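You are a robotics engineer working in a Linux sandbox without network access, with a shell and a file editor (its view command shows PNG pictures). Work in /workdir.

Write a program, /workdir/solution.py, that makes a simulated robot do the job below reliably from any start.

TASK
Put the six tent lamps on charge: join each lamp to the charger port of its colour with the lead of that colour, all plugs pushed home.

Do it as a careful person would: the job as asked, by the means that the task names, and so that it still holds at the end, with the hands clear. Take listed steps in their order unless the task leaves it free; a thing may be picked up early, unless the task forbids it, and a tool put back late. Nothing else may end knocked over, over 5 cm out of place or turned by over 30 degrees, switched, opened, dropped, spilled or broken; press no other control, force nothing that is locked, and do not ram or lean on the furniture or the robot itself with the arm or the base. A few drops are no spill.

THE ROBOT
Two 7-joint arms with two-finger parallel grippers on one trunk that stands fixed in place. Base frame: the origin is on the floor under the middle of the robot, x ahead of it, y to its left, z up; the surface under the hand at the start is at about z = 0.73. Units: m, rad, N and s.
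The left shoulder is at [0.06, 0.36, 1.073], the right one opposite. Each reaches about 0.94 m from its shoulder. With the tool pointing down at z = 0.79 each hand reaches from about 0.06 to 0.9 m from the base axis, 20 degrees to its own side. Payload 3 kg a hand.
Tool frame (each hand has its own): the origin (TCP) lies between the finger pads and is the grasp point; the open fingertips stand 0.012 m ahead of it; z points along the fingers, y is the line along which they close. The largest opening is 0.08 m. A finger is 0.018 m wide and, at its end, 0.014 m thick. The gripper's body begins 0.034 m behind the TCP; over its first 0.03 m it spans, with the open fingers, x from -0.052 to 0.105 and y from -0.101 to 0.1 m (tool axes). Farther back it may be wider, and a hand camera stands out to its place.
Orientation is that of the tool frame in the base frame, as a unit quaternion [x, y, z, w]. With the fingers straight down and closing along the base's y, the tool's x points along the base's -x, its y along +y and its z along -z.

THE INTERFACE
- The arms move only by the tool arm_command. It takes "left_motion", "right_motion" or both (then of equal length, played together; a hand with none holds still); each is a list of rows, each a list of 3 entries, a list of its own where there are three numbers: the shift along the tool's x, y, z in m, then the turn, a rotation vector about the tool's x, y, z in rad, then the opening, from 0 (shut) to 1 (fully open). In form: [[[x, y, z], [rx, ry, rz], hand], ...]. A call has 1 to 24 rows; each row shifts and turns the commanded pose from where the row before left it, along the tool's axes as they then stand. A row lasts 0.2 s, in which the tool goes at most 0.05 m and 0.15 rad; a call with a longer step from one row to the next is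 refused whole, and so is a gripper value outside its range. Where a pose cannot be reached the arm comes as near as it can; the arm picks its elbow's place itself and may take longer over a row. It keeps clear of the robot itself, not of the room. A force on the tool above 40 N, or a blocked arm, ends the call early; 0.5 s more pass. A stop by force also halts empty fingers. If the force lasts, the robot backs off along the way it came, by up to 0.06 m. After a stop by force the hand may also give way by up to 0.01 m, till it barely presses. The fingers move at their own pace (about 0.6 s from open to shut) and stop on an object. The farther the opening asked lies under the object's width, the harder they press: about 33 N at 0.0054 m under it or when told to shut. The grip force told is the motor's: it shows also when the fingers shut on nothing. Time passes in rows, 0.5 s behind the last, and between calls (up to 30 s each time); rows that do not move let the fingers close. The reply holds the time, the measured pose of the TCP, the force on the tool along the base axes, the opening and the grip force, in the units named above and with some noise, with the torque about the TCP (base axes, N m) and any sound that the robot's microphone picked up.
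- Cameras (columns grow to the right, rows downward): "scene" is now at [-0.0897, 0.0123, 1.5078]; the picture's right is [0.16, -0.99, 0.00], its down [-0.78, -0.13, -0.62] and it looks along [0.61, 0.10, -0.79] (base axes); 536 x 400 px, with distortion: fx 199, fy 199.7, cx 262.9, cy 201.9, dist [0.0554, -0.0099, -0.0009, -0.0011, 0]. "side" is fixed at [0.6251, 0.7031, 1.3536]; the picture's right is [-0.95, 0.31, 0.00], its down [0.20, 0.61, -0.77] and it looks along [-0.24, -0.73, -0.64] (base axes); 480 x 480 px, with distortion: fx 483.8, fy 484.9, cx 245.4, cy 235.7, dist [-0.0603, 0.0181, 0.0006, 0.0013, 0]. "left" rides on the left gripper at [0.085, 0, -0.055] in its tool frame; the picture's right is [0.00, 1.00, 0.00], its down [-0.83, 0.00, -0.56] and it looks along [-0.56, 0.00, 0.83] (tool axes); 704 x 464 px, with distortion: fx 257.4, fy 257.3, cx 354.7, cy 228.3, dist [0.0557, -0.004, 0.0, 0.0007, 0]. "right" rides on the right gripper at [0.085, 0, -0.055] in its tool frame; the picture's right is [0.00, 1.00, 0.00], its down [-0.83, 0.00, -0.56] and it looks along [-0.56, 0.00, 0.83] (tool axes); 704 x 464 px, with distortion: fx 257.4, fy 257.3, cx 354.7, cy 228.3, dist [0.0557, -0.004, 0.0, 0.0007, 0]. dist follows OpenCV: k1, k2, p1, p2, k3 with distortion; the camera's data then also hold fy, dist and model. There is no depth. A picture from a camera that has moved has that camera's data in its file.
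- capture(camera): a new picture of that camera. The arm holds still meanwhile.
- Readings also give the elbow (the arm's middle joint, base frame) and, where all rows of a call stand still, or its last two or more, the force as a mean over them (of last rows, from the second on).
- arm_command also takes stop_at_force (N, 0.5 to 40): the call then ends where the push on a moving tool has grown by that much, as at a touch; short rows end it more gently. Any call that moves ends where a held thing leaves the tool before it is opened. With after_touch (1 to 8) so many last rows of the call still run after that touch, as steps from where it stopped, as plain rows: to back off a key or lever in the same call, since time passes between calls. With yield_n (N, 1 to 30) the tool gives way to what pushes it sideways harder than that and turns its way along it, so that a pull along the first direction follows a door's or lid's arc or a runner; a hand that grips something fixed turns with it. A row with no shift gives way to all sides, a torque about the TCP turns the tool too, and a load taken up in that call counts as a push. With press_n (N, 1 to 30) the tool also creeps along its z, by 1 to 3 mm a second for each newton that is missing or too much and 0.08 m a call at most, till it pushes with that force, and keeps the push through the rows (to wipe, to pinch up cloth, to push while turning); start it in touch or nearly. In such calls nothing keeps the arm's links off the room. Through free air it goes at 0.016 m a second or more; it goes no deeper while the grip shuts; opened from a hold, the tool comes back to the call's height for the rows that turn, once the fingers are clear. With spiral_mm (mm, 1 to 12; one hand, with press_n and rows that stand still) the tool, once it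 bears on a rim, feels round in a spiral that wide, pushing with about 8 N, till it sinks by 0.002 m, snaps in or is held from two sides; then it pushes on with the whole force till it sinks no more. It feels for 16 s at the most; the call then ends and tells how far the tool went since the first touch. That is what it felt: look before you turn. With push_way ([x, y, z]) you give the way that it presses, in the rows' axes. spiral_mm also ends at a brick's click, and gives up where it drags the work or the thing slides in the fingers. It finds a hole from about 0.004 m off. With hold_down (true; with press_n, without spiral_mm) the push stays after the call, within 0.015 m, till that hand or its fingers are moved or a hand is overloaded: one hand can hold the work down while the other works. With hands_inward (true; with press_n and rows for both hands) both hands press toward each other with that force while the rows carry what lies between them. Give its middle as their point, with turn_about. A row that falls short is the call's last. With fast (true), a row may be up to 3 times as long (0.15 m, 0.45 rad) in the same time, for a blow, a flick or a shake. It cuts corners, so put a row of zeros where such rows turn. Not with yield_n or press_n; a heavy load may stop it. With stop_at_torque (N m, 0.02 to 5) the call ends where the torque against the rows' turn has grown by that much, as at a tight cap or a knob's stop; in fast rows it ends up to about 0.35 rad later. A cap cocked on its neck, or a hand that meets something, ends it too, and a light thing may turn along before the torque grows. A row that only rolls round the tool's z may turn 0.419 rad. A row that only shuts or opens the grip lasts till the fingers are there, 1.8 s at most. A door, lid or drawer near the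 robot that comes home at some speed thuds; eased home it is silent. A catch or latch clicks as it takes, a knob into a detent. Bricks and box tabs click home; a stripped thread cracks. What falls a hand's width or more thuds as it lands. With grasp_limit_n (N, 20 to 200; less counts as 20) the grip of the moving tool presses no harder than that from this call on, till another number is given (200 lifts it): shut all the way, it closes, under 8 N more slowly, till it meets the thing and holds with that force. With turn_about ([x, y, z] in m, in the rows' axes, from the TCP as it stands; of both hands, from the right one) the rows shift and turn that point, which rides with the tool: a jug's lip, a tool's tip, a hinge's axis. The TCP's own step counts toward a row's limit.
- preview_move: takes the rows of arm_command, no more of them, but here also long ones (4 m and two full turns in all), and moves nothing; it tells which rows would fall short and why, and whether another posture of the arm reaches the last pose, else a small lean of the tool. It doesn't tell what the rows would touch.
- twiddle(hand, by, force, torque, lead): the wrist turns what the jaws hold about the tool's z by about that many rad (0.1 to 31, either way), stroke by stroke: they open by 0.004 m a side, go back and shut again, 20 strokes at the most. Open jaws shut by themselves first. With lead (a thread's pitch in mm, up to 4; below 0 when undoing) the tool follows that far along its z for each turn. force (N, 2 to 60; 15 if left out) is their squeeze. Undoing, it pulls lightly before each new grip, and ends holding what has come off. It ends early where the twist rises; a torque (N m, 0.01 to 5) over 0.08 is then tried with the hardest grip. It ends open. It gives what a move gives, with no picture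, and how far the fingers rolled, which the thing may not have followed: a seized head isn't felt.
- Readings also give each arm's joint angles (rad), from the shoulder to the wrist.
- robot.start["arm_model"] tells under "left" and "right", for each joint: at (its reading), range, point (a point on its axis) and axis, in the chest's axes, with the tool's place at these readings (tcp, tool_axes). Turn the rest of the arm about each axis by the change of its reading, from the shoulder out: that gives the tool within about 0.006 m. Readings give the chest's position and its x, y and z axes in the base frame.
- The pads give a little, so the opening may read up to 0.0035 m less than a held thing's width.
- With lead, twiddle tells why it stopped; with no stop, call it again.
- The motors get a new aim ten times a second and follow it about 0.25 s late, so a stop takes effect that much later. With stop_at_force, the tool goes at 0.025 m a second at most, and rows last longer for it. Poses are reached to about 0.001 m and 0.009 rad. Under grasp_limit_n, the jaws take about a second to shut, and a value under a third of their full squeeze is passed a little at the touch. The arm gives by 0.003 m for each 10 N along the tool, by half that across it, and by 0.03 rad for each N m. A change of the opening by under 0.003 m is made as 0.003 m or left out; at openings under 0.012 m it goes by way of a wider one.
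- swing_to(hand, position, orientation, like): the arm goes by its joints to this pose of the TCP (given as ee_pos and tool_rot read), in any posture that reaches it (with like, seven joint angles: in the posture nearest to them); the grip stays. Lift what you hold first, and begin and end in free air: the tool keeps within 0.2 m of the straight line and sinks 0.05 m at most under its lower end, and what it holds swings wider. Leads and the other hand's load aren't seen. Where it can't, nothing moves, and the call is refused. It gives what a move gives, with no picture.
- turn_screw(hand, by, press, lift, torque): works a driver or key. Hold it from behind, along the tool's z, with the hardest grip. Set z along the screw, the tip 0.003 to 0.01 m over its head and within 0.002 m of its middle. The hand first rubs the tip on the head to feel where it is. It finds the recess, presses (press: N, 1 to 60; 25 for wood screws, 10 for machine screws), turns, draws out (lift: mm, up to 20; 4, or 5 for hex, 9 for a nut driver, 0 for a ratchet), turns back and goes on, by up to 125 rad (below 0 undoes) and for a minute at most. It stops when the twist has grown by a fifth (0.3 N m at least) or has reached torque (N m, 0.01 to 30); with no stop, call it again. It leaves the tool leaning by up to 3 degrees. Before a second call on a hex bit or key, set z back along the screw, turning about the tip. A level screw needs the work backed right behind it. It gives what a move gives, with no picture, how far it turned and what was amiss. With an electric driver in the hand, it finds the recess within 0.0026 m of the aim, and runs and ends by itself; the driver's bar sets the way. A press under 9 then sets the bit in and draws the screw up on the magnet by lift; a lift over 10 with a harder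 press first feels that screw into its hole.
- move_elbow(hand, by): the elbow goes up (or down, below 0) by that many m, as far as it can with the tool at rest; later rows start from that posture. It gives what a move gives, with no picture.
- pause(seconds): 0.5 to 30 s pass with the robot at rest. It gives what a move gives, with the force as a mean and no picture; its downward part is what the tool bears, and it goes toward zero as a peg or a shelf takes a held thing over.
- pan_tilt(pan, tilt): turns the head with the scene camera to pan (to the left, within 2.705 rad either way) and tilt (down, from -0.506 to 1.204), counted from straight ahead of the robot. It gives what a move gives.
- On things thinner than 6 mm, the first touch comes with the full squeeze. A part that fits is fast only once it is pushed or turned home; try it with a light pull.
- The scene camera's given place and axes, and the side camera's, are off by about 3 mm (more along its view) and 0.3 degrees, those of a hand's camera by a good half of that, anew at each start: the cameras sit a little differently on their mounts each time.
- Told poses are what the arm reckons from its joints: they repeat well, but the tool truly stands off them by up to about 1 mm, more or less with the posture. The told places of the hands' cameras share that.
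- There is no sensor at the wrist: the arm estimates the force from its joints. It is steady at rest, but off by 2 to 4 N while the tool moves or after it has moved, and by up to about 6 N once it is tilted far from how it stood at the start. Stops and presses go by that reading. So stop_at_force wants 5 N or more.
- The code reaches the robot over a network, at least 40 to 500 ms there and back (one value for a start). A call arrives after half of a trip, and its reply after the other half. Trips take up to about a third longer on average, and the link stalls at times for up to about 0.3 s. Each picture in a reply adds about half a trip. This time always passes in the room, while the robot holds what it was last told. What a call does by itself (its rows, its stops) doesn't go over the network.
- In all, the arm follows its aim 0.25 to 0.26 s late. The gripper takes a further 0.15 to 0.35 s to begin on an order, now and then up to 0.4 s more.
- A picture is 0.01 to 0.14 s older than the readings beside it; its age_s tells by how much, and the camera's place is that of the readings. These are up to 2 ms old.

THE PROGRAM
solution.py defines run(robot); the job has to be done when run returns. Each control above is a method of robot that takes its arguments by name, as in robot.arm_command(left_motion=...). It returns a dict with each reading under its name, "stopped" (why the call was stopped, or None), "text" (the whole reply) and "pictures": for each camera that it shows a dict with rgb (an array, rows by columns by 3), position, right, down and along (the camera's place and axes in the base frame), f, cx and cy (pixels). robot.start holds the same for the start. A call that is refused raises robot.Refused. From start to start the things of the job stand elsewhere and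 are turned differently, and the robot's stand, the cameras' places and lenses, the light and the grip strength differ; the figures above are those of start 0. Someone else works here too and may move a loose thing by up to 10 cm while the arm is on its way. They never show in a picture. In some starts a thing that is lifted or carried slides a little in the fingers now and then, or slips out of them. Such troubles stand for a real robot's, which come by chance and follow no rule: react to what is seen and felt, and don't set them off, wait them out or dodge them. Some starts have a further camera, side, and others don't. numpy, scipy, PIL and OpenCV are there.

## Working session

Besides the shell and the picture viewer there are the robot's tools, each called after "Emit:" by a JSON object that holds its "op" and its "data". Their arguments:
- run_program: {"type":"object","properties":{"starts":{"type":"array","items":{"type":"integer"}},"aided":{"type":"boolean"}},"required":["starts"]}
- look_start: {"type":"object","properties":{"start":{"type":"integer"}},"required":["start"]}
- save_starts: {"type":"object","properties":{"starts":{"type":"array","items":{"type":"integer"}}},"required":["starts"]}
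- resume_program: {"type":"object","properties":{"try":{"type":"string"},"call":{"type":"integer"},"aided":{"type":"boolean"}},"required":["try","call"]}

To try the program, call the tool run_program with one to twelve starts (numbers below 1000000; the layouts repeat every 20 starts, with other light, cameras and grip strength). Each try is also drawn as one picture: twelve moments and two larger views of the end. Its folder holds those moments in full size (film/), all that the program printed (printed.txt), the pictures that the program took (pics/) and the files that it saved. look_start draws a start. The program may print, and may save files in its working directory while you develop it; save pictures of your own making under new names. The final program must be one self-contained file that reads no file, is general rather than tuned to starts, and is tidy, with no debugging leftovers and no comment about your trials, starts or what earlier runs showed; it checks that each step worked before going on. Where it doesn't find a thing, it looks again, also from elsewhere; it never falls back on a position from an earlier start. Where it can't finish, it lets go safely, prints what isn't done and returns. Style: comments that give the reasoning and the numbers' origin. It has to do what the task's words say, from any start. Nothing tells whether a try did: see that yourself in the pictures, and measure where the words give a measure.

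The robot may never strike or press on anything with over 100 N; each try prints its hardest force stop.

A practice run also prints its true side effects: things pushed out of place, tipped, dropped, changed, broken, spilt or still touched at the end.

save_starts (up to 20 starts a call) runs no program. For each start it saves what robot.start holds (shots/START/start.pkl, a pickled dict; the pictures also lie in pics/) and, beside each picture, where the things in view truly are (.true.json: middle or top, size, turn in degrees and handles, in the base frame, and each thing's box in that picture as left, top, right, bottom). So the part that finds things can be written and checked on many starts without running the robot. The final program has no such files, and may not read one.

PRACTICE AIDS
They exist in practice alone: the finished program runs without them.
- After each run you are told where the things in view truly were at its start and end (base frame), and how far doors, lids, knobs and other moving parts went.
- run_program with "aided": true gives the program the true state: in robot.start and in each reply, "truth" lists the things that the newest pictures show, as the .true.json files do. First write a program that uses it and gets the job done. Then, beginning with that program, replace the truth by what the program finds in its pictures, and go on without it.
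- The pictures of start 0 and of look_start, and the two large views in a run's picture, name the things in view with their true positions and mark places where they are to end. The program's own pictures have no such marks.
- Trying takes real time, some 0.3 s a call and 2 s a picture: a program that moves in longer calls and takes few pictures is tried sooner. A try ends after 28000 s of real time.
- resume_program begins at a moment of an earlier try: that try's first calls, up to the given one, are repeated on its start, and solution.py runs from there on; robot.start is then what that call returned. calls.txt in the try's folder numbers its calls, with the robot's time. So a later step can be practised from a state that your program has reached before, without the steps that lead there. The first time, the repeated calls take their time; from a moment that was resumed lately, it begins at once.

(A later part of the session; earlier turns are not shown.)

```bash
cd /workdir; cat src/h_planner.py
```

```text
# ----------------------------------------------------------------------------------------------------------- choosing

# All steps are rated on one scale. Taking a free plug costs about 1. A step that only prepares another one costs 1.5
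# more, and what is likely to fail (a cable under a finger, a repeat of a failure) about 3 more. What may disturb other
# leads or put one over the table's edge costs 4 to 6 more. The marks on that scale:
EASY = 2.5          # up to here, no preparing step could be cheaper
POOR = 9            # from here on, look from elsewhere before making the step
STUCK = 11          # from here on, leave a half-joined lead and begin another one
HOPELESS = 16       # from here on, don't try


def cheapest(options):
    return min(options, key=lambda option: option.cost, default=None)


def least_cost(options):
    return min((option.cost for option in options), default=np.inf)


class Planner:
    """Rates the steps that could be made on a map of the table. An option names its step, its hand, the hole that it
    serves (key) and the place where it begins (at)."""

    def __init__(self, rig, scene):
        self.rig, self.scene = rig, scene
        self.tried = []                                       # options not to repeat on a lead that has not moved
        self.spots = {colour: [] for colour in COLOURS}       # where each lead's free plug has been laid

    def strain(self, hand, pose):
        """A cost for poses near the ends of the arm's reach, or with the wrist turned far outward."""
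        stretch = self.rig.stretch(hand, pose)
        if not FOLDED + 0.005 < stretch < REACH:
            return np.inf
        return (ramp(stretch, 0.55, REACH) + ramp(-stretch, -0.3, -FOLDED)
                + 1.5 * ramp(SIDE[hand] * pose[3], 100 * DEG, 140 * DEG))

    def hole_strain(self, hand, key):
        return self.strain(hand, upright(USUAL_HOLD, self.scene.holes[key] - PIN * UP))

    def taking(self, point, yaw, key):
        """The least strain with which a hand could take a plug from here to its hole."""
        return min(self.strain(hand, plug_grasp(hand, point, yaw, LEANS[1])) + self.hole_strain(hand, key)
                   for hand in SIDE)

    def history(self, hand, key, point):
        """A cost for trying this lead again within a finger's width of the same place; half for the other hand."""
        return sum(3 if hand == earlier.hand else 1.5 for earlier in self.tried
                   if earlier.key[1] == key[1] and np.linalg.norm((earlier.at - point)[:2]) < 0.015)

    def plug_options(self, table, plugs, key):
        """Ways to take a plug: straight down on it, or along the table from in front of its pin, which pushes a
        neighbouring plug back out of the way."""
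        leads, others, blocks = table.leads(), table.leads(without=key[1]), self.scene.blocks()
        lumps = table.lumps(leads)
        cables = leads * (cv2.dilate(lumps, np.ones((5, 5), np.uint8)) < 0.3)
        for plug, run_up in itertools.product(plugs, (0, RUN_UP)):
            # The open fingers stand 10 to 24 mm to each side. A cable is in the way only under their tips, a plug
            # under their slanting sides too, and anything that lies on the plug would be gripped with it.
            landing = plug.point + run_up * heading(plug.yaw)
            clutter = (5 * table.share(leads, landing, plug.yaw, (-0.01, 0.006), (0.0115, 0.025))
                       + 8 * table.share(lumps, landing, plug.yaw, (-0.02, 0.013), (0.0115, 0.026))
                       + 10 * table.share(others, plug.point, plug.yaw, (-RELIEF, BODY - 0.002), (0, 0.006)))
            if run_up:      # sliding fingers would sweep cables along
                clutter += 0.7 + 10 * table.share(cables, plug.point, plug.yaw, (-0.01, run_up), (0.008, 0.025))
            partner = next((other.point for other in plugs if other is not plug), plug.point)
            for hand, lean in itertools.product(SIDE, LEANS):
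                grasps = [plug_grasp(hand, point, plug.yaw, lean) for point in (plug.point, landing)]
                gap = min(room(grasp, blocks) for grasp in grasps)
                if gap > CLEARANCE:
                    cost = (max(self.strain(hand, grasp) for grasp in grasps) + self.hole_strain(hand, key)
                            + self.history(hand, key, landing) + clutter + 2 * (1 - plug.quality)
                            + LEANS[0] - lean + 0.5 * ramp(-gap, -0.025, 0))
                    yield Record(cost=cost, step='connect', hand=hand, key=key, at=landing, plug=plug, lean=lean,
                                 run_up=run_up, partner=partner)

    def rake_options(self, table, plugs, key):
        """Ways to push a plug into the open, square to its cable and 16 to 41 mm behind its strain relief, where the
        cable is stiff enough to take the plug along."""
        plan, leads, blocks = table.plan, table.leads(), self.scene.blocks()
        others = ndimage.binary_dilation(table.others(key[1]), iterations=8).astype(np.float32)
        for plug, (point, yaw), side in itertools.product(plugs, table.cable_points(key[1]), (1, -1)):
            forward = heading(plug.yaw)
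            behind, aside = (plug.point - point) @ forward, np.cross(forward, plug.point - point)[2]
            if not 0.04 < behind < 0.065 or abs(aside) > 0.3 * behind:
                continue
            way = plug.yaw + wrapped(2 * (yaw - plug.yaw)) / 2 + side * np.pi / 2
            start = point - RAKE_GAP * heading(way)
            clutter = 20 * table.share(leads, start - 0.005 * heading(way), way, (-0.006, 0.006), (0, 0.015))
            for far in (0.04, 0.06, 0.08, 0.1, 0.12):
                # This half of the lead swings about its bend, 0.2 m behind the plug, which turns the plug as on a
                # radius of 0.3 m. It would shove along whatever lies in the swept triangle.
                end, turn = plug.point + far * heading(way), plug.yaw + side * far / 0.3
                pin, bend = plug.point + PIN_TIP * forward, plug.point - 0.2 * forward
                swept = np.linspace(np.linspace(pin, pin + (far + 0.015) * heading(way), 12), bend, 20)[:15]
                partners = [other.point - plug.point for other in plugs if other is not plug]
                shoved = plan.sample(others, swept).max() + any(
                    to @ heading(way) > 0 and np.linalg.norm(to) < far + 0.04 for to in partners)
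                cost = (1.5 + clutter + 3 * far + min(self.taking(end, turn, key), POOR) + 4 * shoved
                        + 6 * ramp(-plan.at(table.inland, end), -0.08, -0.03))
                if cost > HOPELESS - 4:
                    continue
                cost += 4 * ramp(-room(plug_grasp('left', end, turn, LEANS[0]), blocks), -0.03, 0.01)
                for hand in SIDE:
                    pose = tips_at(hand, start, way + np.pi, AWAY)
                    if hand_gap(pose, blocks, 0) > CLEARANCE:
                        effort = self.strain(hand, pose) + self.history(hand, key, point) + 0.2 * abs(pose[3])
                        yield Record(cost=cost + effort, step='rake', hand=hand, key=key, at=point, way=way, far=far)

    def cable_options(self, table, plugs, key):
        """Ways to lift a lead by its cable, which may run through the jaws up to 58 degrees askew. The plugs then
        land less surely than a raked one, so this costs 2 more than a rake. Only the 30 best are kept."""
        leads, blocks, rated = table.leads(), self.scene.blocks(), []
        for point, yaw in table.cable_points(key[1]):
            # The shorter of the two hanging ends is at least as long as the way to the nearest plug.
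            shorter = min((np.linalg.norm(point - plug.point) - RELIEF for plug in plugs), default=0.02)
            if shorter < 0.01:
                continue
            second_strand = table.share(leads, point, yaw, (-0.005, 0.005), (0.005, 0.012))
            for askew in np.radians([0, 25, -25, 42, -42, 58, -58]):
                clutter = 8 * (second_strand + table.share(leads, point, yaw + askew, (-0.007, 0.007), (0.011, 0.029)))
                for hand, turn, pitch in itertools.product(SIDE, (0, np.pi), (-12 * DEG, AWAY)):
                    grasp = tips_at(hand, point - 0.0005 * UP, yaw + askew + turn, pitch)       # just on the table
                    cost = (3.5 + self.strain(hand, grasp) + self.history(hand, key, point) + clutter
                            + 1.2 * askew ** 2 + 0.2 * abs(grasp[3]) + 0.5 * abs(pitch) + 0.5 * ramp(-shorter, -0.2, 0))
                    rated.append(Record(cost=cost, step='move_lead', hand=hand, key=key, at=point, grasp=grasp,
                                        length=CABLE_LENGTH - shorter))
        rated = sorted((option for option in rated if np.isfinite(option.cost)), key=lambda option: option.cost)
        gaps = ((hand_gap(option.grasp, blocks, CABLE_OPENING), option) for option in rated)
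        for gap, option in itertools.islice((pair for pair in gaps if pair[0] > CLEARANCE), 30):
            option.cost += ramp(-gap, -0.02, 0)
            yield option

    def first_end_options(self, table, colour):
        """Ways to begin a lead. Its port comes first: the heavy charger holds the lead while the other end is fetched,
        where a lamp could be pulled over. A lead that lies under others would drag them along, so it waits.

        Where leads are woven, one has to come out from under. Its bend stays a hook, so the best plug is one from
        which more than half of the lead lies bare; moving it by the cable is the worst."""
        key, plugs, lie = ('port', colour), table.plugs(colour, 2), table.lie(colour)
        options = list(self.plug_options(table, plugs, key))
        if lie.covered:
            for option in options:
                option.cost += 3 * ramp(-lie.bare_from(option.plug.point), -0.6, -0.4) + self.way_out(option, lie).cost
        if least_cost(options) > EASY:
            for option in itertools.chain(self.rake_options(table, plugs, key), self.cable_options(table, plugs, key)):
                option.cost += 2 * lie.touched + 4 * bool(lie.covered)
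                options.append(option)
        laying = {hand: self.free_spot(table, colour, hand).cost for hand in {option.hand for option in options}}
        for option in options:
            option.cost += (1.5 + 0.5 * lie.covered) * bool(lie.covered) + laying[option.hand]
        return options

    def second_end_options(self, table, key):
        """Ways to finish a lead. Another one that lies across it would be carried onto the lamps. Laying it again is
        two extra steps, and grows dearer with each time that it has been laid."""
        plugs, covered = table.plugs(key[1], 1), bool(table.lie(key[1]).covered)
        options = list(self.plug_options(table, plugs, key))
        for option in options:
            option.cost += 6 * covered
        if key[0] == 'lamp':
            port = self.scene.holes[mate(key)]
            for hand in SIDE:
                cost = (3 + 1.5 * len(self.spots[key[1]]) + self.hole_strain(hand, mate(key))
                        + self.history(hand, key, port))
                options.append(Record(cost=cost, step='lay_again', hand=hand, key=mate(key), at=port,
                                      partner=plugs[0].point if plugs else port))
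        return options

    def next_step(self, table):
        """The cheapest step, or None. A lead with one end plugged in is finished first, as it lies on top."""
        holes, filled = self.scene.holes, self.scene.filled
        wanted = [key for key in HOLES if key not in filled and key in holes and mate(key) in holes]
        options = [option for key in wanted if mate(key) in filled for option in self.second_end_options(table, key)]
        if least_cost(options) > STUCK:
            options = [option for key in wanted if key[0] == 'port' and mate(key) not in filled
                       for option in self.first_end_options(table, key[1])]
        return cheapest(option for option in options if option.cost < HOPELESS)

    def way_out(self, option, lie):
        """The place to which a covered lead is drawn before it is lifted: along the middle of the strip between the
        table's edge and the row, away from its other plug, and by its whole length if the hand can reach so far."""
        middle = self.scene.middle
        for far in np.linspace(0.42, 0, 8):
            point = np.array([np.clip(lie.centre[0], middle[0] - 0.19, middle[0] - 0.13),
                              option.partner[1] + np.copysign(far, lie.centre[1] - option.partner[1]), TABLE + 0.1])
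            if abs(point[1] - middle[1]) < 0.55 and self.rig.stretch(option.hand, pose_at(point - HANG)) < REACH - 0.02:
                break
        return Record(cost=8 * (0.42 - far), point=point)

    def free_spot(self, table, colour, hand):
        """A place for this hand to lay a plug, from which either hand can take it to its lamp.

        About 0.2 m before the port leaves the leaning hand room beside the row. The spot lies well to one side: from
        straight in front, the cable would loop over the hand and hang across its own hole. The cable draws the plug
        about 25 mm toward the port. A side and a place that have been used for this lead count against it."""
        port, blocks, crowd, spots = self.scene.holes['port', colour], self.scene.blocks(), table.crowd(colour), []
        for ahead, aside, side in itertools.product((0.19, 0.205, 0.22), (0.13, 0.155, 0.18), (1, -1)):
            point, yaw = np.array([port[0] - ahead, port[1] + side * aside, LYING]), np.arctan2(side * aside, -ahead)
            lying = point - 0.025 * heading(yaw)
            used = sum(2 * (earlier.side == side) + (np.linalg.norm(point - earlier.point) < 0.04)
                       for earlier in self.spots[colour])
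            cost = (min(self.taking(lying, yaw, ('lamp', colour)), 5)
                    + min(self.strain(hand, pose_at(point - HANG + 0.03 * UP)), 3)
                    + 1.5 * ramp(-room(plug_grasp(hand, lying, yaw, LEANS[1]), blocks), -0.04, 0)
                    + 2 * ramp(-table.plan.at(table.inland, point), -0.055, -0.015)
                    + 10 * table.plan.at(crowd, lying) + 0.7 * used + 3 * abs(aside - 0.15))
            spots.append(Record(cost=cost, point=point, yaw=yaw, side=side))
        return cheapest(spots)

    def free_line(self, table, colour, hand, length):
        """The ends of a line for this hand to lay a whole lead along, its plugs toward the middle.

        The plugs land up to 45 mm to either side of it. At 0.175 m before the row that leaves room for the palm
        beside the row, and keeps the lead from sliding over the table's edge."""
        crowd, origin = table.crowd(colour), np.append(self.scene.middle[:2] - [0.175, 0], TABLE)

        def cost(points):       # other leads matter most at the end where the plugs land
            grasp = plug_grasp(hand, points[0], -SIDE[hand] * np.pi / 2, LEANS[0])
            busy = np.average(table.plan.sample(crowd, points), weights=range(len(points), 0, -1))
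            return 10 * busy + min(self.strain(hand, grasp), 3)

        line = min((origin + SIDE[hand] * np.linspace([0, start, 0], [0, start + length, 0], 8)
                    for start in (0.08, 0.12, 0.04, 0.16, 0.0, 0.2, -0.04)), key=cost)
        return line[0], line[-1]
```

```bash
cd /workdir; cat src/i_job.py
```

```text
# -------------------------------------------------------------------------------------------------------------- doing

OVER_ALL = TABLE + 0.24     # the TCP is clear of the cables that arch over the lamps
AT_LATCH = 0.005            # how far a pin goes in before the latch resists
# Where the pin tries for its hole, which catches it from 2 mm off. The jaws centre the plug along y, so the doubt is
# mostly along x.
PECKS = 0.003 * np.array([(0, 0, 0), (1, 0, 0), (-1, 0, 0), (2, 0, 0), (-2, 0, 0), (0, 1, 0), (0, -1, 0),
                          (1, 1, 0), (1, -1, 0), (-1, -1, 0), (-1, 1, 0), (3, 0, 0)])
ROUNDS = 3 * len(HOLES)     # for each plug: a step to prepare, one to connect and one to spare


class Job:
    """The steps, and the loop that chooses and makes them."""

    def __init__(self, robot):
        self.rig = Rig(robot)
        self.scene = Scene(self.rig)
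        self.planner = Planner(self.rig, self.scene)
        self.holding = None         # the widths that the working hand may read while it holds something
        self.hold = USUAL_HOLD      # how the held plug sits in it
        self.to_press = set()       # the keys of plugs that are to be pushed once more
        self.loose = set()          # the keys of plugs that stand in their holes but have not snapped home

    # ---- taking hold

    def approach(self, hand, pose, opening):
        """Come down to a pose from above, while the other hand makes room."""
        rig, other = self.rig, OTHER[hand]
        rig.opening[hand] = opening
        above = rig.in_reach(hand, shifted(pose, (OVER_ALL - pose[2]) * UP))
        must(rig.move_both({other: [parked(other)], hand: [above, pose]}), 'the hand could not get there')

    def feel_to(self, hand, grasp):
        """Go the last of the way to a grasp at 10 mm a second. A touch within 5 mm of it is the table."""
        rig = self.rig
        if not rig.move(hand, grasp, step=0.002, stop_at_force=TOUCH):
            must(np.linalg.norm((rig.pose(hand) - grasp)[:3]) < 0.005, 'something is under the fingers')
            rig.move_by(hand, 0.0005 * UP)        # so that the fingers don't scrape as they close

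    def feel_down(self, hand, grasp, distance=0.02):
        """Begin to feel from higher than a plug is thick."""
        must(self.rig.move(hand, backed_off(grasp, distance)), 'the hand could not get down')
        self.feel_to(hand, grasp)

    def close(self, hand, widths):
        """Close, and check by the width what the jaws have."""
        width = self.rig.grip(hand, 0)
        must(any(low < width < high for low, high in widths), 'the jaws closed on the wrong width')
        self.holding = widths

    def pick_plug(self, option):
        """Take a lying plug. It is looked at from close by, and again between the fingers, because someone may have
        moved it and because the hand can shift it by its cable on the way there."""
        rig, scene, hand, plug = self.rig, self.scene, option.hand, option.plug

        def grasp(ahead=0.0):
            pose = plug_grasp(hand, plug.point + ahead * heading(plug.yaw), plug.yaw, option.lean)
            pose[3] = rig.aim[hand][3] + wrapped(pose[3] - rig.aim[hand][3])
            return pose

        self.approach(hand, backed_off(plug_grasp(hand, plug.point, plug.yaw, option.lean), 0.065), PLUG_OPENING)
        plug = scene.same_plug(hand, plug, 0.012)       # farther off, the room round it has to be judged anew
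        must(plug, 'the plug is not where it was')
        self.feel_down(hand, grasp(option.run_up))
        if option.run_up:
            self.feel_to(hand, shifted(grasp(), 0.0005 * UP))
        for _ in range(2):
            before, now = plug, scene.same_plug(hand, plug, 0.03 if option.run_up else 0.02)
            # In the fingers' shadow a poor fit misleads, but by no more than 4 mm.
            if now and (now.quality > 0.82 or np.linalg.norm(now.point - plug.point) > 0.005):
                plug = now
            if np.linalg.norm(plug.point - before.point) < 0.0025:      # within the room that the fingertips have
                break
            if option.run_up:
                self.feel_to(hand, shifted(grasp(), 0.0005 * UP))
            else:
                rig.move_by(hand, 0.004 * UP)
                self.feel_down(hand, grasp(), 0.005)
        self.close(hand, PLUG_WIDTHS)
        self.hold = hold_of(plug.point, plug.yaw, rig.pose(hand))

    # ---- carrying

    def carry(self, hand, *way, smooth=False, step=0.045):
        """Move with something in the jaws, and check that it is still there."""
        rig = self.rig
        way = [rig.in_reach(hand, pose) for pose in way]
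        done = rig.glide(hand, *way) if smooth else rig.move(hand, *way, step=step)
        must(rig.width(hand) > self.holding[0][0], 'the lead slipped out')
        must(done, 'the hand was held up')

    def lift(self, hand, height, **options):
        self.carry(hand, shifted(self.rig.aim[hand], height * UP), **options)

    def lift_out(self, option, table):
        """Lift the held plug till the whole lead hangs free."""
        hand, middle, lie = option.hand, self.scene.middle, table.lie(option.key[1])
        self.lift(hand, 0.1)        # the palm is then over the lamps and free to turn
        if lie.covered:
            # Lifted on the spot, it would stand the other lead on end, to topple over the table's edge.
            top = pose_at(self.planner.way_out(option, lie).point - HANG)
            self.carry(hand, pose_at([*top[:2], OVER_ALL]), step=0.02)
        else:
            # Straight up from the other plug, so as not to drag the other leads, but well clear of edge and row.
            ahead = np.clip(option.partner[0], middle[0] - 0.21, middle[0] - 0.12)
            top = pose_at([ahead, option.partner[1], TABLE + 0.03] - HANG)
        self.carry(hand, top, smooth=True)

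    def lay_out(self, hand, key, table):
        """Lay the plug that hangs from the hand on a clear spot, and go on to the port. Gives the pose in which the
        lead hung over that spot."""
        port, spot = self.scene.holes[key], self.planner.free_spot(table, key[1], hand)
        self.planner.spots[key[1]].append(spot)
        touch = pose_at([*spot.point[:2], TABLE] - HANG)
        hanging = shifted(touch, 0.03 * UP)
        self.carry(hand, hanging, smooth=True)
        # The plug lands slowly on its pin. Going down and halfway to the port then lays it with its pin outward.
        self.carry(hand, shifted(touch, -0.01 * UP), step=0.004)
        self.carry(hand, shifted(touch, (port - spot.point) * [0.5, 0.4, 0] - 0.15 * UP), step=0.02)
        self.rig.swing_out_elbow(hand)
        self.carry(hand, upright(self.hold, port + [-0.02, 0.05 * spot.side, 0.075]), step=0.03)
        return hanging

    def to_port(self, option, table):
        """Plug the held end into its port. Where the cable has come to lie across the port, lay it another way."""
        hand, key = option.hand, option.key
        self.lift_out(option, table)
        for tries_left in (2, 1, 0):
            hanging = self.lay_out(hand, key, table)
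            if self.sight_hole(hand, key) or not tries_left:
                break
            self.lift(hand, 0.1)
            self.carry(hand, hanging, smooth=True)
        self.plug_in(hand, key)

    def to_lamp(self, hand, key):
        """Take the second plug over the row, so that the slack falls behind it, clear of the open holes. The way
        stays within 0.35 m of the port, so the cable is never taut."""
        port, lamp, start = self.scene.holes[mate(key)], self.scene.holes[key], self.rig.aim[hand]
        self.carry(hand, shifted(start, 0.1 * UP), pose_at([port[0] - 0.12, (start[1] + port[1]) / 2, TABLE + 0.34]))
        self.rig.swing_out_elbow(hand)
        between = 0.6 * port + 0.4 * lamp
        way = [between + 0.29 * UP, between + [0.11, 0, 0.24]]
        for _ in range(3):      # coming from behind once more draws a cable off the hole
            way += [lamp + [0.1, 0, 0.11], lamp + 0.09 * UP]
            self.carry(hand, *(upright(self.hold, place) for place in way), step=0.03)
            if self.sight_hole(hand, key):
                break
            way, lamp = way[-1:], self.scene.holes[key]
        self.plug_in(hand, key)

    def put_down(self, hand, colour, table):
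        """Lower the held plug onto a clear spot, lying as it was taken."""
        rig, spot = self.rig, self.planner.free_spot(table, colour, hand)
        pose = shifted(plug_grasp(hand, spot.point, spot.yaw, self.hold.lean), 0.003 * UP)
        rig.rise(hand, OVER_ALL)
        rig.move(hand, shifted(pose, 0.2 * UP), shifted(pose, 0.015 * UP))
        rig.move(hand, pose, step=0.004, stop_at_force=TOUCH)

    def drop_cable(self, hand, colour):
        """Let go of a cable just over the table. It can stay hanging on top of a pad, so the jaws open wide and the
        hand looks at itself: drawn on the table's plane, a cable so near the camera is thicker than a plug, and covers
        more than twice the 900 mm2 of the lead's two plugs."""
        rig, low = self.rig, self.rig.aim[hand]
        self.holding = None
        rig.grip(hand, FULL_OPENING)
        for along in SIDE[hand] * np.array([-0.16, 0.16, -0.16]):
            rig.move(hand, shifted(low, 0.1 * UP), rig.in_reach(hand, pose_at(low[:3] + 0.22 * UP, 0, 45 * DEG)))
            table = self.scene.table_map([rig.look(hand)])
            if table.lumps(table.layers[colour]).sum() * table.plan.cell ** 2 < 0.002:
                return
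            low = shifted(low, [0, along, 0])     # brought straight down, the lead could topple over the edge
            rig.move(hand, rig.in_reach(hand, low), step=0.02)

    # ---- plugging in

    def sight_hole(self, hand, key):
        """Hover over the hole, high enough to see it past the pin, and tell whether it is there and bare: a cable
        across it would be caught under the plug. If it has been moved, follow it."""
        holes = self.scene.holes
        for _ in range(3):
            self.carry(hand, upright(self.hold, holes[key] + 0.055 * UP), step=0.03)
            view = self.rig.look(hand)
            pixel = find_holes(view, self.scene.grey[hand]).get(key)
            if pixel is None:
                break
            # So flat a view fixes y to 1 mm, as the survey does, but x only to 10 mm.
            off = view.on_plane(pixel, FACE[key[0]]) - holes[key]
            if abs(off[0]) < 0.014 and abs(off[1]) < 0.004:
                holes[key] = holes[key] + off * [0, 0.5, 0]
                return True
            holes[key] = holes[key] + off
        return False

    def feel_for_hole(self, hand, key):
        """Get the pin into the hole; gives the height of the hand with the tip level with the face.

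        A lamp stands loose in its rack and would rock along with a pin that rubs over it, so the pin only dabs. A
        touch 10 mm beside the hole tells where the face is, even if the plug has slid in the fingers."""
        rig, level = self.rig, upright(self.hold, self.scene.holes[key])
        beside = shifted(level, [-0.01, 0, 0])
        self.carry(hand, shifted(beside, 0.01 * UP), step=0.02)
        rig.move(hand, shifted(beside, -0.012 * UP), step=0.002, stop_at_force=TOUCH)
        must(rig.reading['stopped'], f'the {key[0]} was not felt')
        must(abs(rig.pose(hand)[2] - level[2]) < 0.007, 'the plug sits wrongly in the fingers')
        level[2] = rig.pose(hand)[2]
        for offset in PECKS:
            # Asked 5 mm down, the pin goes 3 mm into the hole, or stays on the face with 12 N. The poses are doubled
            # so that the arm, which follows a row late, doesn't cut the corners.
            lifted, above = rig.aim[hand].copy(), shifted(level, offset + 0.003 * UP)
            lifted[2] = above[2]
            dab = lifted, lifted, above, above, shifted(above, -0.008 * UP)
            must(rig.move(hand, *dab, step=0.004), 'the hand was held up')
            if rig.pose(hand)[2] < level[2] - 0.0017:
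                return level[2]
        raise Setback('the pin did not find the hole')

    def push(self, hand, rest):
        """Push down till the latch snaps, and once more to seat the plug; tells whether it snapped. Each 3 mm of aim
        add 6 N, so the push ends at 32 N at the most, which is enough for any push fit.

        A side force jams the pin, so the hand gives way by the arm's own 0.15 mm a newton to what passes the 3 N by
        which the reading may be off. The force counts from the reading at rest."""
        rig, since = self.rig, len(self.rig.sounds)
        for _ in range(8):
            force = rig.force(hand) - rest
            shift = 0.00015 * (force - force.clip(-3, 3)) * [1, 1, 0] - 0.003 * UP
            if force[2] > (14 if rig.heard('snap', since) else 26) or not rig.move_by(hand, shift):
                break
        rig.move(hand, rig.pose(hand))      # take the force off
        return rig.heard('snap', since)

    def reach_standing(self, hand, key):
        """Bring the open hand in front of a plug that stands in its hole."""
        rig, grasp = self.rig, upright(USUAL_HOLD, self.scene.holes[key] - PIN * UP)
        self.approach(hand, pose_at(grasp[:3] + [-0.12, 0, 0.2]), STANDING_OPENING)
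        rig.swing_out_elbow(hand)
        must(rig.move(hand, shifted(grasp, BACK_OUT + 0.01 * UP), shifted(grasp, 0.4 * BACK_OUT)),
             'the hand could not get there')

    def grip_standing(self, hand, key, depth):
        """Close on a plug that stands so deep in its hole; gives the force reading before that."""
        rig, self.hold = self.rig, USUAL_HOLD
        must(rig.move(hand, upright(self.hold, self.scene.holes[key] - depth * UP), step=0.01), 'the hand was held up')
        rest = rig.force(hand)
        try:
            self.close(hand, PLUG_WIDTHS)
        finally:
            if rig.width(hand) < PLUG_WIDTHS[0][0]:       # there is no plug after all
                self.scene.filled.discard(key)
        return rest

    def let_go(self, hand):
        self.holding = None
        self.rig.grip(hand, STANDING_OPENING)

    def pull_out(self, hand, key):
        """Draw the held plug out of a port. Its pop is no sign that another plug came loose."""
        since = len(self.rig.sounds)
        self.scene.filled.remove(key)
        self.lift(hand, 0.025, step=0.005)
        del self.rig.sounds[since:]

    def leave_standing(self, hand):
        self.let_go(hand)
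        self.rig.move_by(hand, BACK_OUT)

    def plug_in(self, hand, key):
        """Stand the held plug in its hole and push it home: it has to snap, and to sink by its pin's length."""
        rig = self.rig
        rest = rig.force(hand)
        face = self.feel_for_hole(hand, key)
        for keys in (self.scene.filled, self.loose, self.to_press):
            keys.add(key)
        home = self.push(hand, rest) and rig.pose(hand)[2] < face - PIN + 0.001
        for _ in range(2):
            if not home:
                # The plug is askew, or the fingertips have met the face. Let go, it stands straight in the hole and
                # can be taken anew; lifted, it would take a lamp along.
                self.let_go(hand)
                home = self.push(hand, self.grip_standing(hand, key, AT_LATCH))
        if home:
            self.loose.remove(key)
            self.to_press.remove(key)
        elif key[0] == 'port':
            self.pull_out(hand, key)
            raise Setback('the plug did not go home')
        self.leave_standing(hand)

    # ---- the steps

    def connect(self, option, table):
        self.pick_plug(option)
        if mate(option.key) in self.scene.filled:
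            self.to_lamp(option.hand, option.key)
        else:
            self.to_port(option, table)

    def lay_again(self, option, table):
        """The free plug can't be taken: pull the other one out of its port and lay the lead anew."""
        self.reach_standing(option.hand, option.key)
        self.grip_standing(option.hand, option.key, PIN)
        self.pull_out(option.hand, option.key)
        self.to_port(option, table)

    def rake(self, option, table):
        """No plug can be taken where it lies: push one into the open with the shut fingertips. The hand leans away
        from the row as it comes down, then straightens, which lifts its camera over what lies ahead."""
        rig, hand, way = self.rig, option.hand, heading(option.way)

        def at(distance, height, pitch=AWAY):
            return tips_at(hand, option.at + distance * way + height * UP, option.way + np.pi, pitch)

        self.approach(hand, at(-RAKE_GAP, 0.07), 0)
        start = shifted(at(-RAKE_GAP, 0), self.scene.cable_shift(hand, option.key[1], option.at))
        # The tips must neither scrape nor pass over the middle of the cable, 2 mm up. The arm's pose is too unsure
        # for that, so the height comes from a touch on the table.
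        must(rig.move(hand, backed_off(start, 0.02)), 'the hand could not get down')
        rig.move(hand, start, shifted(start, -0.003 * UP), step=0.002, stop_at_force=TOUCH)
        height = rig.pose(hand)[2] - start[2] + 0.0008
        must(height < 0.0035, 'something is under the fingers')
        rig.move(hand, shifted(start, height * UP))
        stroke = at(0.01, height), at(0.04, height, -8 * DEG), at(option.far, height, -8 * DEG)
        pushed = rig.move(hand, *stroke, step=0.005, stop_at_force=1.5 * TOUCH)
        back = shifted(rig.aim[hand], -0.003 * way)       # off the cable, which would ride up with the fingers
        rig.move(hand, back, shifted(back, 0.06 * UP), step=0.015)
        must(pushed, 'the rake was held up')
        self.planner.tried.append(option)     # in case the next map shows the lead where it was

    def move_lead(self, option, table):
        """No plug can be taken where it lies: lift the lead by its cable and lay it out in the open. Its lower plug
        lands slowly. The hand then goes sideways by less than it goes down, so that nothing is dragged."""
        hand, colour, length = option.hand, option.key[1], option.length
        first, last = self.planner.free_line(table, colour, hand, 0.7 * length)
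        self.approach(hand, shifted(option.grasp, 0.07 * UP), CABLE_OPENING)
        self.feel_down(hand, shifted(option.grasp, self.scene.cable_shift(hand, colour, option.at)))
        self.close(hand, CABLE_WIDTHS)
        touch = pose_at(first + (length + PIN_TIP + RELIEF + 0.003) * UP)
        self.lift(hand, 0.12)
        self.carry(hand, shifted(touch, 0.04 * UP), smooth=True)
        self.carry(hand, shifted(touch, -0.02 * UP), step=0.006)
        self.carry(hand, pose_at(last + 0.026 * UP), step=0.025)      # the fingertips stop a plug's thickness up
        self.drop_cable(hand, colour)

    def press_again(self, option, table):
        """Push on a plug that may not be home. It is taken halfway between the latch and home, which suits both."""
        hand, key = option.hand, option.key
        self.to_press.remove(key)
        self.reach_standing(hand, key)
        if self.push(hand, self.grip_standing(hand, key, (AT_LATCH + PIN) / 2)):
            self.loose.discard(key)
        self.leave_standing(hand)

    # ---- the whole job

    def withdraw(self, hand, colour, table):
        """End a step, however it went: nothing in the jaws, both arms up and in their first posture."""
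        rig, middle = self.rig, self.scene.middle
        if self.holding == PLUG_WIDTHS and rig.width(hand) > PLUG_WIDTHS[0][0]:
            self.put_down(hand, colour, table)
        self.holding = None
        if rig.opening[hand] == 0:
            rig.grip(hand, CABLE_OPENING)
        rig.rise(hand, OVER_ALL + 0.05)       # a swing may sink by so much
        rig.opening[hand] = PLUG_OPENING
        for each in (hand, OTHER[hand]):      # on the way to the next look, and two palms' widths apart
            rig.settle(each, pose_at([middle[0] - 0.12, middle[1] + 0.22 * SIDE[each], OVER_ALL + 0.06], 0, 15 * DEG))

    def choose(self, views):
        """The next step and the map it was chosen on. If none is good, look from nearer the table's edge too, and
        then from farther to the sides."""
        scene = self.scene
        for elsewhere in (((-0.15, 0), 0.14), ((-0.1, 0), 0.36), None):
            scene.review_holes(views[-2:])
            table = scene.table_map(views)
            option = self.planner.next_step(table)
            if not elsewhere or len(scene.filled) == len(HOLES) or option and option.cost < POOR:
                break
            views = views + scene.look_down(*elsewhere)
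        if option is None and self.to_press & scene.filled:
            key = min(self.to_press & scene.filled)
            hand = min(SIDE, key=lambda hand: self.planner.hole_strain(hand, key))
            option = Record(step='press_again', hand=hand, key=key, at=scene.holes[key])
        return option, table

    def work(self):
        scene = self.scene
        views = scene.find_row()
        for _ in range(ROUNDS):
            option, table = self.choose(views)
            if option is None:
                return
            since, failed = len(self.rig.sounds), False
            try:
                getattr(self, option.step)(option, table)
            except Setback as setback:
                print(f'{option.key[1]} lead: {setback}')
                self.planner.tried.append(option)
                failed = True
            finally:
                self.withdraw(option.hand, option.key[1], table)
            if failed:                            # a lamp or the charger may have been moved
                scene.review_holes(scene.look_at_row())
            if self.rig.heard('pop', since):      # the sound of a plug that leaves its latch
                self.to_press |= scene.filled
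            views = scene.look_down()

    def undone(self):
        for kind, colour in HOLES:
            if (kind, colour) not in self.scene.filled:
                yield f'no plug in the {colour} {kind}'
            elif (kind, colour) in self.loose:
                yield f'the plug in the {colour} {kind} has not snapped home'


def run(robot):
    job = Job(robot)
    try:
        job.work()
    except Exception as error:      # whatever ends the work, the hands are cleared and the state is told
        print(f'Stopped: {error}')
    job.rig.move_both({hand: [parked(hand)] for hand in SIDE})
    print('\n'.join(f'Not done: {what}.' for what in job.undone()) or 'All six lamps are on charge.')
```

```bash
cd /workdir; for s in 20 27 36; do echo == $s; grep -n -i "stopped" runs/028_start$s/log.txt | grep -v "None" | cut -c1-260 | head -20; done; cat dev/lg.sh; head -c 1500 runs/028_start20/log.txt
```

```text
== 20
39:   #30 t=60/127 l [0.6147 0.1833 0.8287 | 0 -45 0] e[-0.8  0.1 12.6] F[-1.5, 1.3, -1.3] w0.0123 q[-1.5 -1.2  2.   2.2  2.4  0.4 -1.1] {'stop_at_force': 8} ["stopped in row 9 (left hand): the force on the tool changed by as much as was asked; the commanded p
79:   #61 t=110/245 l [0.6111 0.2682 0.8541 | -0 -45 -0] e[ 0.4  0.7 12.7] F[-3.1, 1.5, -3.1] w0.0123 q[-1.6 -1.   2.   2.3  2.4  0.4 -1.5] {'stop_at_force': 8} ["stopped in row 8 (left hand): the force on the tool changed by as much as was asked; the commande
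119:   #94 t=185/405 l [0.6107 0.0759 0.8288 | 0 -45 -0] e[-0.   0.6 12.8] F[-3.8, 1.0, -1.1] w0.0123 q[-1.4 -1.2  2.1  2.   2.1  0.2 -0.8] {'stop_at_force': 8} ["stopped in row 9 (left hand): the force on the tool changed by as much as was asked; the commande
173:   #136 t=247/567 l [0.6067 0.3440 0.8788 | 0 -46 0] e[-2.3  4.7 13.3] F[-1.9, -0.3, -3.4] w0.0025 q[-1.7 -0.9  1.9  2.4  2.4  0.5 -1.7]  ['stopped in row 3 (left hand): the force on the tool passed its limit at 48 N (the readings are from after the stop);
206:   #162 t=299/689 l [0.6121 0.0749 0.8282 | -0 -45 0] e[-0.3 -0.3 12.2] F[-1.8, 1.6, -2.0] w0.0123 q[-1.4 -1.3  2.   2.   2.   0.3 -0.6] {'stop_at_force': 8} ["stopped in row 9 (left hand): the force on the tool changed by as much as was asked; the command
241:   #189 t=348/810 l [0.6109 0.3393 0.8530 | 0 -45 -0] e[ 0.7 -0.4 12. ] F[-2.5, 0.4, -2.4] w0.0125 q[-1.3  1.   1.2  2.4 -2.4  0.7  1.6] {'stop_at_force': 8} ["stopped in row 8 (left hand): the force on the tool changed by as much as was asked; the command
280:   #220 t=414/964 r [0.6109 0.0021 0.8288 | 0 -45 -0] e[ 0.5 -1.4 12.4] F[-0.3, -1.0, -0.9] w0.0123 q[-1.4 -1.2  2.1  1.9  1.7  0.2 -0.3] {'stop_at_force': 8} ["stopped in row 9 (right hand): the force on the tool changed by as much as was asked; the comma
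315:   #247 t=459/1067 r [0.6116 -0.1404 0.8535 | -0 -55 0] e[ 0.4 -0.2 12.5] F[-0.6, -0.8, -0.1] w0.0123 q[-1.4 -1.4  2.   2.1  2.5  0.3 -1.1] {'stop_at_force': 8} ["stopped in row 8 (right hand): the force on the tool changed by as much as was asked; the com
356:   #280 t=530/1273 l [0.6077 0.0395 0.8291 | 0 -45 -0] e[-0.6  0.3 12. ] F[-0.1, 1.9, 1.3] w0.0123 q[-1.4 -1.3  2.1  2.   1.9  0.2 -0.5] {'stop_at_force': 8} ["stopped in row 10 (left hand): the force on the tool changed by as much as was asked; the comman
391:   #307 t=576/1404 r [0.6103 -0.2121 0.8525 | 0 -55 -0] e[-0.8  0.2 11.8] F[0.2, -1.5, 0.0] w0.0123 q[-1.1  1.1  1.2  2.4 -2.6  1.   1.9] {'stop_at_force': 8} ["stopped in row 8 (right hand): the force on the tool changed by as much as was asked; the comma
449:   #351 t=662/1550 r [0.4782 -0.1161 0.7465 | 0 35 0] e[0.7 0.3 0. ] F[-2.1, -0.6, 5.6] w0.02 q[0.3 0.7 0.1 2.  0.2 1.1 0.3] {'stop_at_force': 8} ["stopped in row 7 (right hand): the force on the tool changed by as much as was asked; the commanded pose now
463:   #364 t=690/1624 r [0.6158 0.1465 0.8276 | -1 -55 -0] e[ 1.2 -0.7 10.4] F[-0.8, -1.4, -0.8] w0.0123 q[ 0.2  1.1  0.8  1.6 -2.1  1.1  2.1] {'stop_at_force': 8} ["stopped in row 9 (right hand): the force on the tool changed by as much as was asked; the com
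498:   #391 t=736/1737 l [0.6103 0.4115 0.8509 | 0 -55 -0] e[-0.2  0.2 12.3] F[-3.7, 0.2, -3.7] w0.0123 q[-1.9 -1.   1.9  2.4  2.7  0.8 -1.9] {'stop_at_force': 8} ["stopped in row 8 (left hand): the force on the tool changed by as much as was asked; the comman
530:   #414 t=779/1820 l [0.5575 0.2214 0.7448 | -0 -21 0] e[0.1 0.7 3.4] F[-1.7, -0.4, -3.8] w0.0 q[ 0.7  0.7 -0.6  2.3 -0.9 -0.3  1.3] {'stop_at_force': 8} ["stopped in row 13 (left hand): the force on the tool changed by as much as was asked; the commanded 
532:   #416 t=782/1833 l [0.5285 0.2218 0.7443 | 0 -15 -0] e[74.7  0.7 -0. ] F[-0.6, 2.3, -1.2] w0.0 q[ 0.4  0.6 -0.3  2.4 -1.1 -0.1  1.3] {'stop_at_force': 12.0} ["stopped in row 8 (left hand): the force on the tool changed by as much as was asked; the comman
562:   #437 t=820/1896 l [0.5270 0.2220 0.7446 | -2 -21 0] e[ 0.4 -1.1  3.2] F[-1.6, 1.3, -3.3] w0.0066 q[-0.2  0.6  0.4  2.3 -2.   0.2  1.9] {'stop_at_force': 8} ['stopped in row 13 (left hand): the force on the tool passed its limit at 40 N (the readings are
596:   #466 t=886/1992 l [0.6134 0.1118 0.8287 | -0 -45 0] e[-0.1  0.5 13.9] F[-0.9, 0.1, -1.9] w0.0123 q[-0.7  1.   1.1  2.2 -2.3  0.9  2. ] {'stop_at_force': 8} ["stopped in row 7 (left hand): the force on the tool changed by as much as was asked; the comman
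631:   #493 t=934/2077 l [0.6113 -0.0689 0.8524 | -0 -45 0] e[-0.4 -0.4 11.3] F[-0.9, 1.3, -0.8] w0.0123 q[-0.1  1.   1.   1.9 -2.   1.   1.9] {'stop_at_force': 8} ["stopped in row 8 (left hand): the force on the tool changed by as much as was asked; the comma
== 27
39:   #30 t=60/122 l [0.7090 -0.0162 0.8293 | -0 -45 -0] e[-0.5  1.3 12.6] F[0.2, -0.7, 1.7] w0.0124 q[ 1.5  1.4 -1.1  1.6  1.5  0.3 -0.1] {'stop_at_force': 8} ["stopped in row 8 (left hand): the force on the tool changed by as much as was asked; the commanded
74:   #57 t=105/217 l [0.7101 0.2401 0.8521 | -0 -55 0] e[-0.1 -0.2 12. ] F[-0.2, 0.1, 2.7] w0.0124 q[-0.9  1.1  1.1  2.1 -2.6  0.8  1.8] {'stop_at_force': 8} ["stopped in row 9 (left hand): the force on the tool changed by as much as was asked; the commanded 
113:   #89 t=172/354 l [0.7095 -0.0525 0.8292 | 0 -45 0] e[-0.6  1.  13. ] F[-0.3, -0.1, 1.7] w0.0124 q[ 1.5  1.4 -1.1  1.5  1.3  0.3  0.1] {'stop_at_force': 8} ["stopped in row 8 (left hand): the force on the tool changed by as much as was asked; the commande
149:   #117 t=221/463 r [0.7086 -0.3108 0.8526 | 0 -55 0] e[-0.   0.1 11.8] F[-0.8, -2.1, 1.3] w0.0124 q[-1.1  1.1  1.1  2.1 -2.6  0.7  1.8] {'stop_at_force': 8} ["stopped in row 9 (right hand): the force on the tool changed by as much as was asked; the comman
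222:   #176 t=346/726 r [0.7095 0.0895 0.8268 | -0 -45 -0] e[-0.4 -0.4 10.1] F[-0.8, -2.3, 0.5] w0.0124 q[ 1.5  1.5 -1.1  1.4  1.2  0.3  0.3] {'stop_at_force': 8} ["stopped in row 11 (right hand): the force on the tool changed by as much as was asked; the comm
257:   #203 t=392/844 l [0.7101 0.1684 0.8533 | -0 -55 -0] e[-0.3 -0.1 11.8] F[0.8, 0.0, 2.8] w0.0124 q[-0.7  1.   1.1  2.  -2.5  0.8  1.9] {'stop_at_force': 8} ["stopped in row 8 (left hand): the force on the tool changed by as much as was asked; the commande
311:   #244 t=474/1014 r [0.6552 -0.0772 0.7446 | 2 -21 0] e[-0.2  0.2  3.2] F[-0.2, -1.4, -0.4] w0.0008 q[ 0.6  0.8 -0.2  1.9 -0.4  0.1  0.8] {'stop_at_force': 8} ['stopped in row 12 (right hand): the force on the tool passed its limit at 40 N (the readings a
344:   #271 t=535/1161 r [0.7094 0.0533 0.8282 | -0 -45 -0] e[ 0.1 -0.7 11.6] F[-1.6, -2.4, 0.8] w0.0124 q[-0.1  1.1  0.9  1.6 -2.   0.9  1.8] {'stop_at_force': 8} ["stopped in row 9 (right hand): the force on the tool changed by as much as was asked; the comm
379:   #298 t=582/1310 l [0.7103 0.3122 0.8536 | 0 -55 0] e[-0.1  0.1 12.5] F[0.4, -0.3, 2.1] w0.0124 q[-1.1  1.2  1.2  2.1 -2.6  0.7  1.7] {'stop_at_force': 8} ["stopped in row 9 (left hand): the force on the tool changed by as much as was asked; the commande
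412:   #322 t=622/1435 l [0.6418 0.1878 0.7443 | -4 -21 -0] e[-0.3  0.1  2.9] F[-1.6, 0.1, 1.6] w0.0 q[ 0.4  0.7 -0.2  2.1 -0.4 -0.1  0.6] {'stop_at_force': 8} ["stopped in row 13 (left hand): the force on the tool changed by as much as was asked; the commande
445:   #350 t=681/1581 l [0.7095 0.0182 0.8286 | 0 -45 0] e[-0.2  0.  12.4] F[-0.9, 0.1, 2.7] w0.0124 q[-0.3  1.1  0.9  1.7 -2.1  0.8  1.8] {'stop_at_force': 8} ["stopped in row 9 (left hand): the force on the tool changed by as much as was asked; the commande
480:   #377 t=727/1701 r [0.7095 -0.1687 0.8528 | 0 -55 0] e[ 0.9 -0.8 11.3] F[-1.5, -2.0, 0.5] w0.0124 q[-0.7  1.1  1.1  2.  -2.5  0.9  1.9] {'stop_at_force': 8} ["stopped in row 9 (right hand): the force on the tool changed by as much as was asked; the comma
== 36
39:   #29 t=57/113 r [0.6690 0.0315 0.8276 | 0 -45 0] e[-0.1 -0.2 11.3] F[0.2, 0.6, 3.7] w0.0123 q[-0.1  1.   0.9  1.8 -2.   0.9  1.9] {'stop_at_force': 8} ["stopped in row 9 (right hand): the force on the tool changed by as much as was asked; the commanded po
74:   #56 t=101/211 l [0.6598 0.1190 0.8530 | -0 -56 -0] e[-0.6  0.3 12.3] F[-0.1, -0.8, 2.7] w0.0123 q[ 1.6  1.4 -1.1  1.9  2.5  0.3 -1.1] {'stop_at_force': 8} ["stopped in row 9 (left hand): the force on the tool changed by as much as was asked; the commande
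113:   #87 t=166/344 l [0.6667 -0.0753 0.8296 | -0 -45 0] e[-0.7  0.8 13.4] F[-0.6, -1.8, 2.4] w0.0123 q[-0.   1.1  0.9  1.6 -2.   0.9  1.9] {'stop_at_force': 8} ["stopped in row 8 (left hand): the force on the tool changed by as much as was asked; the command
149:   #115 t=210/447 l [0.6607 0.1904 0.8534 | 0 -55 0] e[-0.4 -0.3 12.3] F[1.2, -1.2, 2.2] w0.0123 q[-0.9  1.1  1.2  2.2 -2.6  0.9  1.9] {'stop_at_force': 8} ["stopped in row 9 (left hand): the force on the tool changed by as much as was asked; the commanded
188:   #147 t=275/587 l [0.6678 -0.1108 0.8294 | 0 -45 -0] e[ 0.3  1.3 12.9] F[0.0, -0.2, 2.7] w0.0123 q[ 0.1  1.1  0.9  1.5 -2.   1.   1.8] {'stop_at_force': 8} ["stopped in row 8 (left hand): the force on the tool changed by as much as was asked; the command
223:   #174 t=319/697 r [0.6603 -0.3606 0.8534 | 0 -55 0] e[ 0.2  0.7 11.2] F[-1.3, -1.3, 2.5] w0.0123 q[-1.3  1.2  1.2  2.2 -2.7  0.7  1.7] {'stop_at_force': 8} ["stopped in row 9 (right hand): the force on the tool changed by as much as was asked; the comman
245:   #191 t=353/756 r [0.5919 0.0735 0.7448 | 3 -21 0] e[-0.1 -0.4  3.4] F[0.3, -0.2, 3.5] w0.0 q[ 0.8  0.9 -0.1  1.8 -0.6  0.3  1.2] {'stop_at_force': 8} ["stopped in row 13 (right hand): the force on the tool changed by as much as was asked; the commanded 
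278:   #219 t=417/905 l [0.6680 -0.0408 0.8287 | 0 -45 -0] e[-0.3 -0.6 12.7] F[0.3, -1.3, 2.1] w0.0123 q[-0.1  1.   0.9  1.7 -2.   0.9  1.9] {'stop_at_force': 8} ["stopped in row 9 (left hand): the force on the tool changed by as much as was asked; the command
313:   #246 t=462/1020 r [0.6592 -0.2173 0.8517 | 0 -55 0] e[-0.2  0.5 11.2] F[0.6, 0.5, 3.8] w0.0123 q[-1.   1.1  1.2  2.2 -2.6  0.9  1.9] {'stop_at_force': 8} ["stopped in row 9 (right hand): the force on the tool changed by as much as was asked; the command
336:   #264 t=496/1075 r [0.6032 -0.1239 0.7447 | -2 -21 -0] e[-0.1  0.1  3.3] F[-1.3, -0.3, 2.6] w0.0 q[ 0.6  0.7 -0.3  2.1 -0.7 -0.   1.2] {'stop_at_force': 8} ["stopped in row 13 (right hand): the force on the tool changed by as much as was asked; the comma
394:   #312 t=599/1319 r [0.6689 -0.0048 0.8274 | 0 -45 0] e[-0.1 -0.5 11. ] F[-0.8, -1.3, 0.8] w0.0123 q[-0.3  1.   0.9  1.8 -2.1  0.9  1.9] {'stop_at_force': 8} ["stopped in row 9 (right hand): the force on the tool changed by as much as was asked; the comma
432:   #341 t=645/1452 l [0.6608 0.2625 0.8529 | 0 -55 0] e[-0.3  0.2 12.7] F[1.4, -0.3, 2.6] w0.0123 q[-1.1  1.1  1.2  2.3 -2.6  0.9  1.8] {'stop_at_force': 8} ["stopped in row 8 (left hand): the force on the tool changed by as much as was asked; the commande
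457:   #360 t=678/1512 r [0.5087 -0.2869 0.7462 | -32 35 0] e[-14.9   8.9  -0.3] F[-0.4, 0.5, 2.0] w0.0194 q[0.  0.6 0.  2.1 0.4 1.  0.3] {'stop_at_force': 8} ["stopped in row 14 (right hand): the force on the tool changed by as much as was asked; the commande
476:   #374 t=700/1548 r [0.5778 -0.4853 0.7441 | 5 -12 -0] e[ 0.  -0.5  1. ] F[-0.8, 1.2, 2.9] w0.0022 q[-0.3  0.6  0.1  2.3  0.3  0.  -0.6]  ['stopped in row 1 (right hand): the force on the tool passed its limit at 40 N (the readings are from after the stop
556:   #440 t=837/1851 r [0.6678 -0.1482 0.8277 | 0 -45 -0] e[ 0.3 -0.1 11.2] F[0.0, -0.2, 3.2] w0.0123 q[-1.7 -1.2  2.1  2.   2.2  0.3 -1. ] {'stop_at_force': 8} ["stopped in row 9 (right hand): the force on the tool changed by as much as was asked; the comma
591:   #467 t=883/1951 r [0.6601 -0.2887 0.8495 | -0 -55 0] e[ 0.2  0.6 10.1] F[-0.4, -0.7, 3.4] w0.0125 q[-1.7 -1.2  2.   2.2  2.7  0.6 -1.6] {'stop_at_force': 8} ["stopped in row 9 (right hand): the force on the tool changed by as much as was asked; the comm
649:   #512 t=946/2098 r [0.6590 -0.2894 0.8519 | -0 -55 -0] e[-0.6 -0.2 11.1] F[-0.4, 0.1, 3.2] w0.0165 q[-1.7 -1.2  2.   2.2  2.7  0.6 -1.5] {'stop_at_force': 8} ["stopped in row 9 (right hand): the force on the tool changed by as much as was asked; the comm
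# usage: lg.sh RUN [grep pattern]
for d in /workdir/runs/$1*; do echo "== $(basename $d)"; sed 's/np.float64//g; s/array//g' $d/log.txt | grep -E "${2:-STEP|PRINT|REVIEW|^push|^feel|^same|^sight|^grip|^press|^find|REFUSED|thud|pop}" | cut -c1-${3:-200}; done
   #1 t=1/1 l [0.6708 0.2000 1.0604 | -0 12 0] e[-0.9  0.   1.9] F[-1.9, 2.3, -1.7] w0.02 q[0.2 0.4 0.  1.5 0.  1.4 0.2]  
   #1 t=1/1 r [0.6716 -0.1997 1.0602 | -0 12 0] e[-0.1  0.3  1.7] F[-1.2, 0.0, 0.5] w0.0198 q[0.2 0.4 0.  1.5 0.  1.4 0.2]  
   look left 2
   look right 3
   #4 t=5/9 l [0.6425 0.3512 0.9696 | 70 20 0] e[0.1 0.4 0.4] F[-0.4, 0.6, -1.4] w0.02 q[ 0.   0.3 -0.1  1.9  0.4  1.1  0.9]  
   #4 t=5/9 r [0.6428 -0.1648 0.9694 | -70 20 0] e[ 0.4 -0.9  0.2] F[-0.1, -1.4, 0.0] w0.0198 q[ 0.3  0.3 -0.   1.9  0.4  1.   1.2]  
   look left 5
   look right 6
   #7 t=8/15 l [0.6606 0.2733 0.9663 | -0 14 -0] e[-0.1 -0.1  0.2] F[-0.9, 2.6, -0.8] w0.02 q[0.1 0.4 0.  1.7 0.  1.2 0.1]  
   #7 t=8/15 r [0.6609 -0.0869 0.9658 | 0 14 -0] e[ 0.2 -0.3 -0.3] F[0.0, -0.3, -1.1] w0.0198 q[0.3 0.6 0.1 1.5 0.  1.3 0.4]  
   look left 8
   look right 9
   #10 t=10/20 l [0.6149 0.2932 0.9790 | 0 32 -0] e[-0.6  0.1  0.7] F[-1.3, 0.8, -0.4] w0.02 q[0.1 0.5 0.  1.6 0.  1.6 0.1]  
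   #10 t=10/20 r [0.6153 -0.1067 0.9786 | -0 32 -0] e[-0.2  0.2  0.3] F[0.1, -1.1, 0.8] w0.0198 q[0.3 0.6 0.1 1.4 0.1 1.7 0.4]  
   look left 11
   look right 12
find_row [0.6326 0.0931 0.799 ] 12 mounts [array([-0.4, -1.1,  2.6,  0.4, -1.4,  1.3]), array([-0.4,  0.6,  5.9,  0.3, -3. , -0.7])]
STEP connect left ('port', 'green') cost 0.63 at [0.385 0.094] buried 0 1.00 lean 45 call 12
   #13 t=25/45 r [0.3996 -0.5494 1.1001 | 0 20 -0] e[-0.4  0.6  0.1] F[0.1, -0.1, 0.3] w0.0198 q[-0.1 -0.3 -0.3  2.3 -0.2  1.5 -0.3]
```

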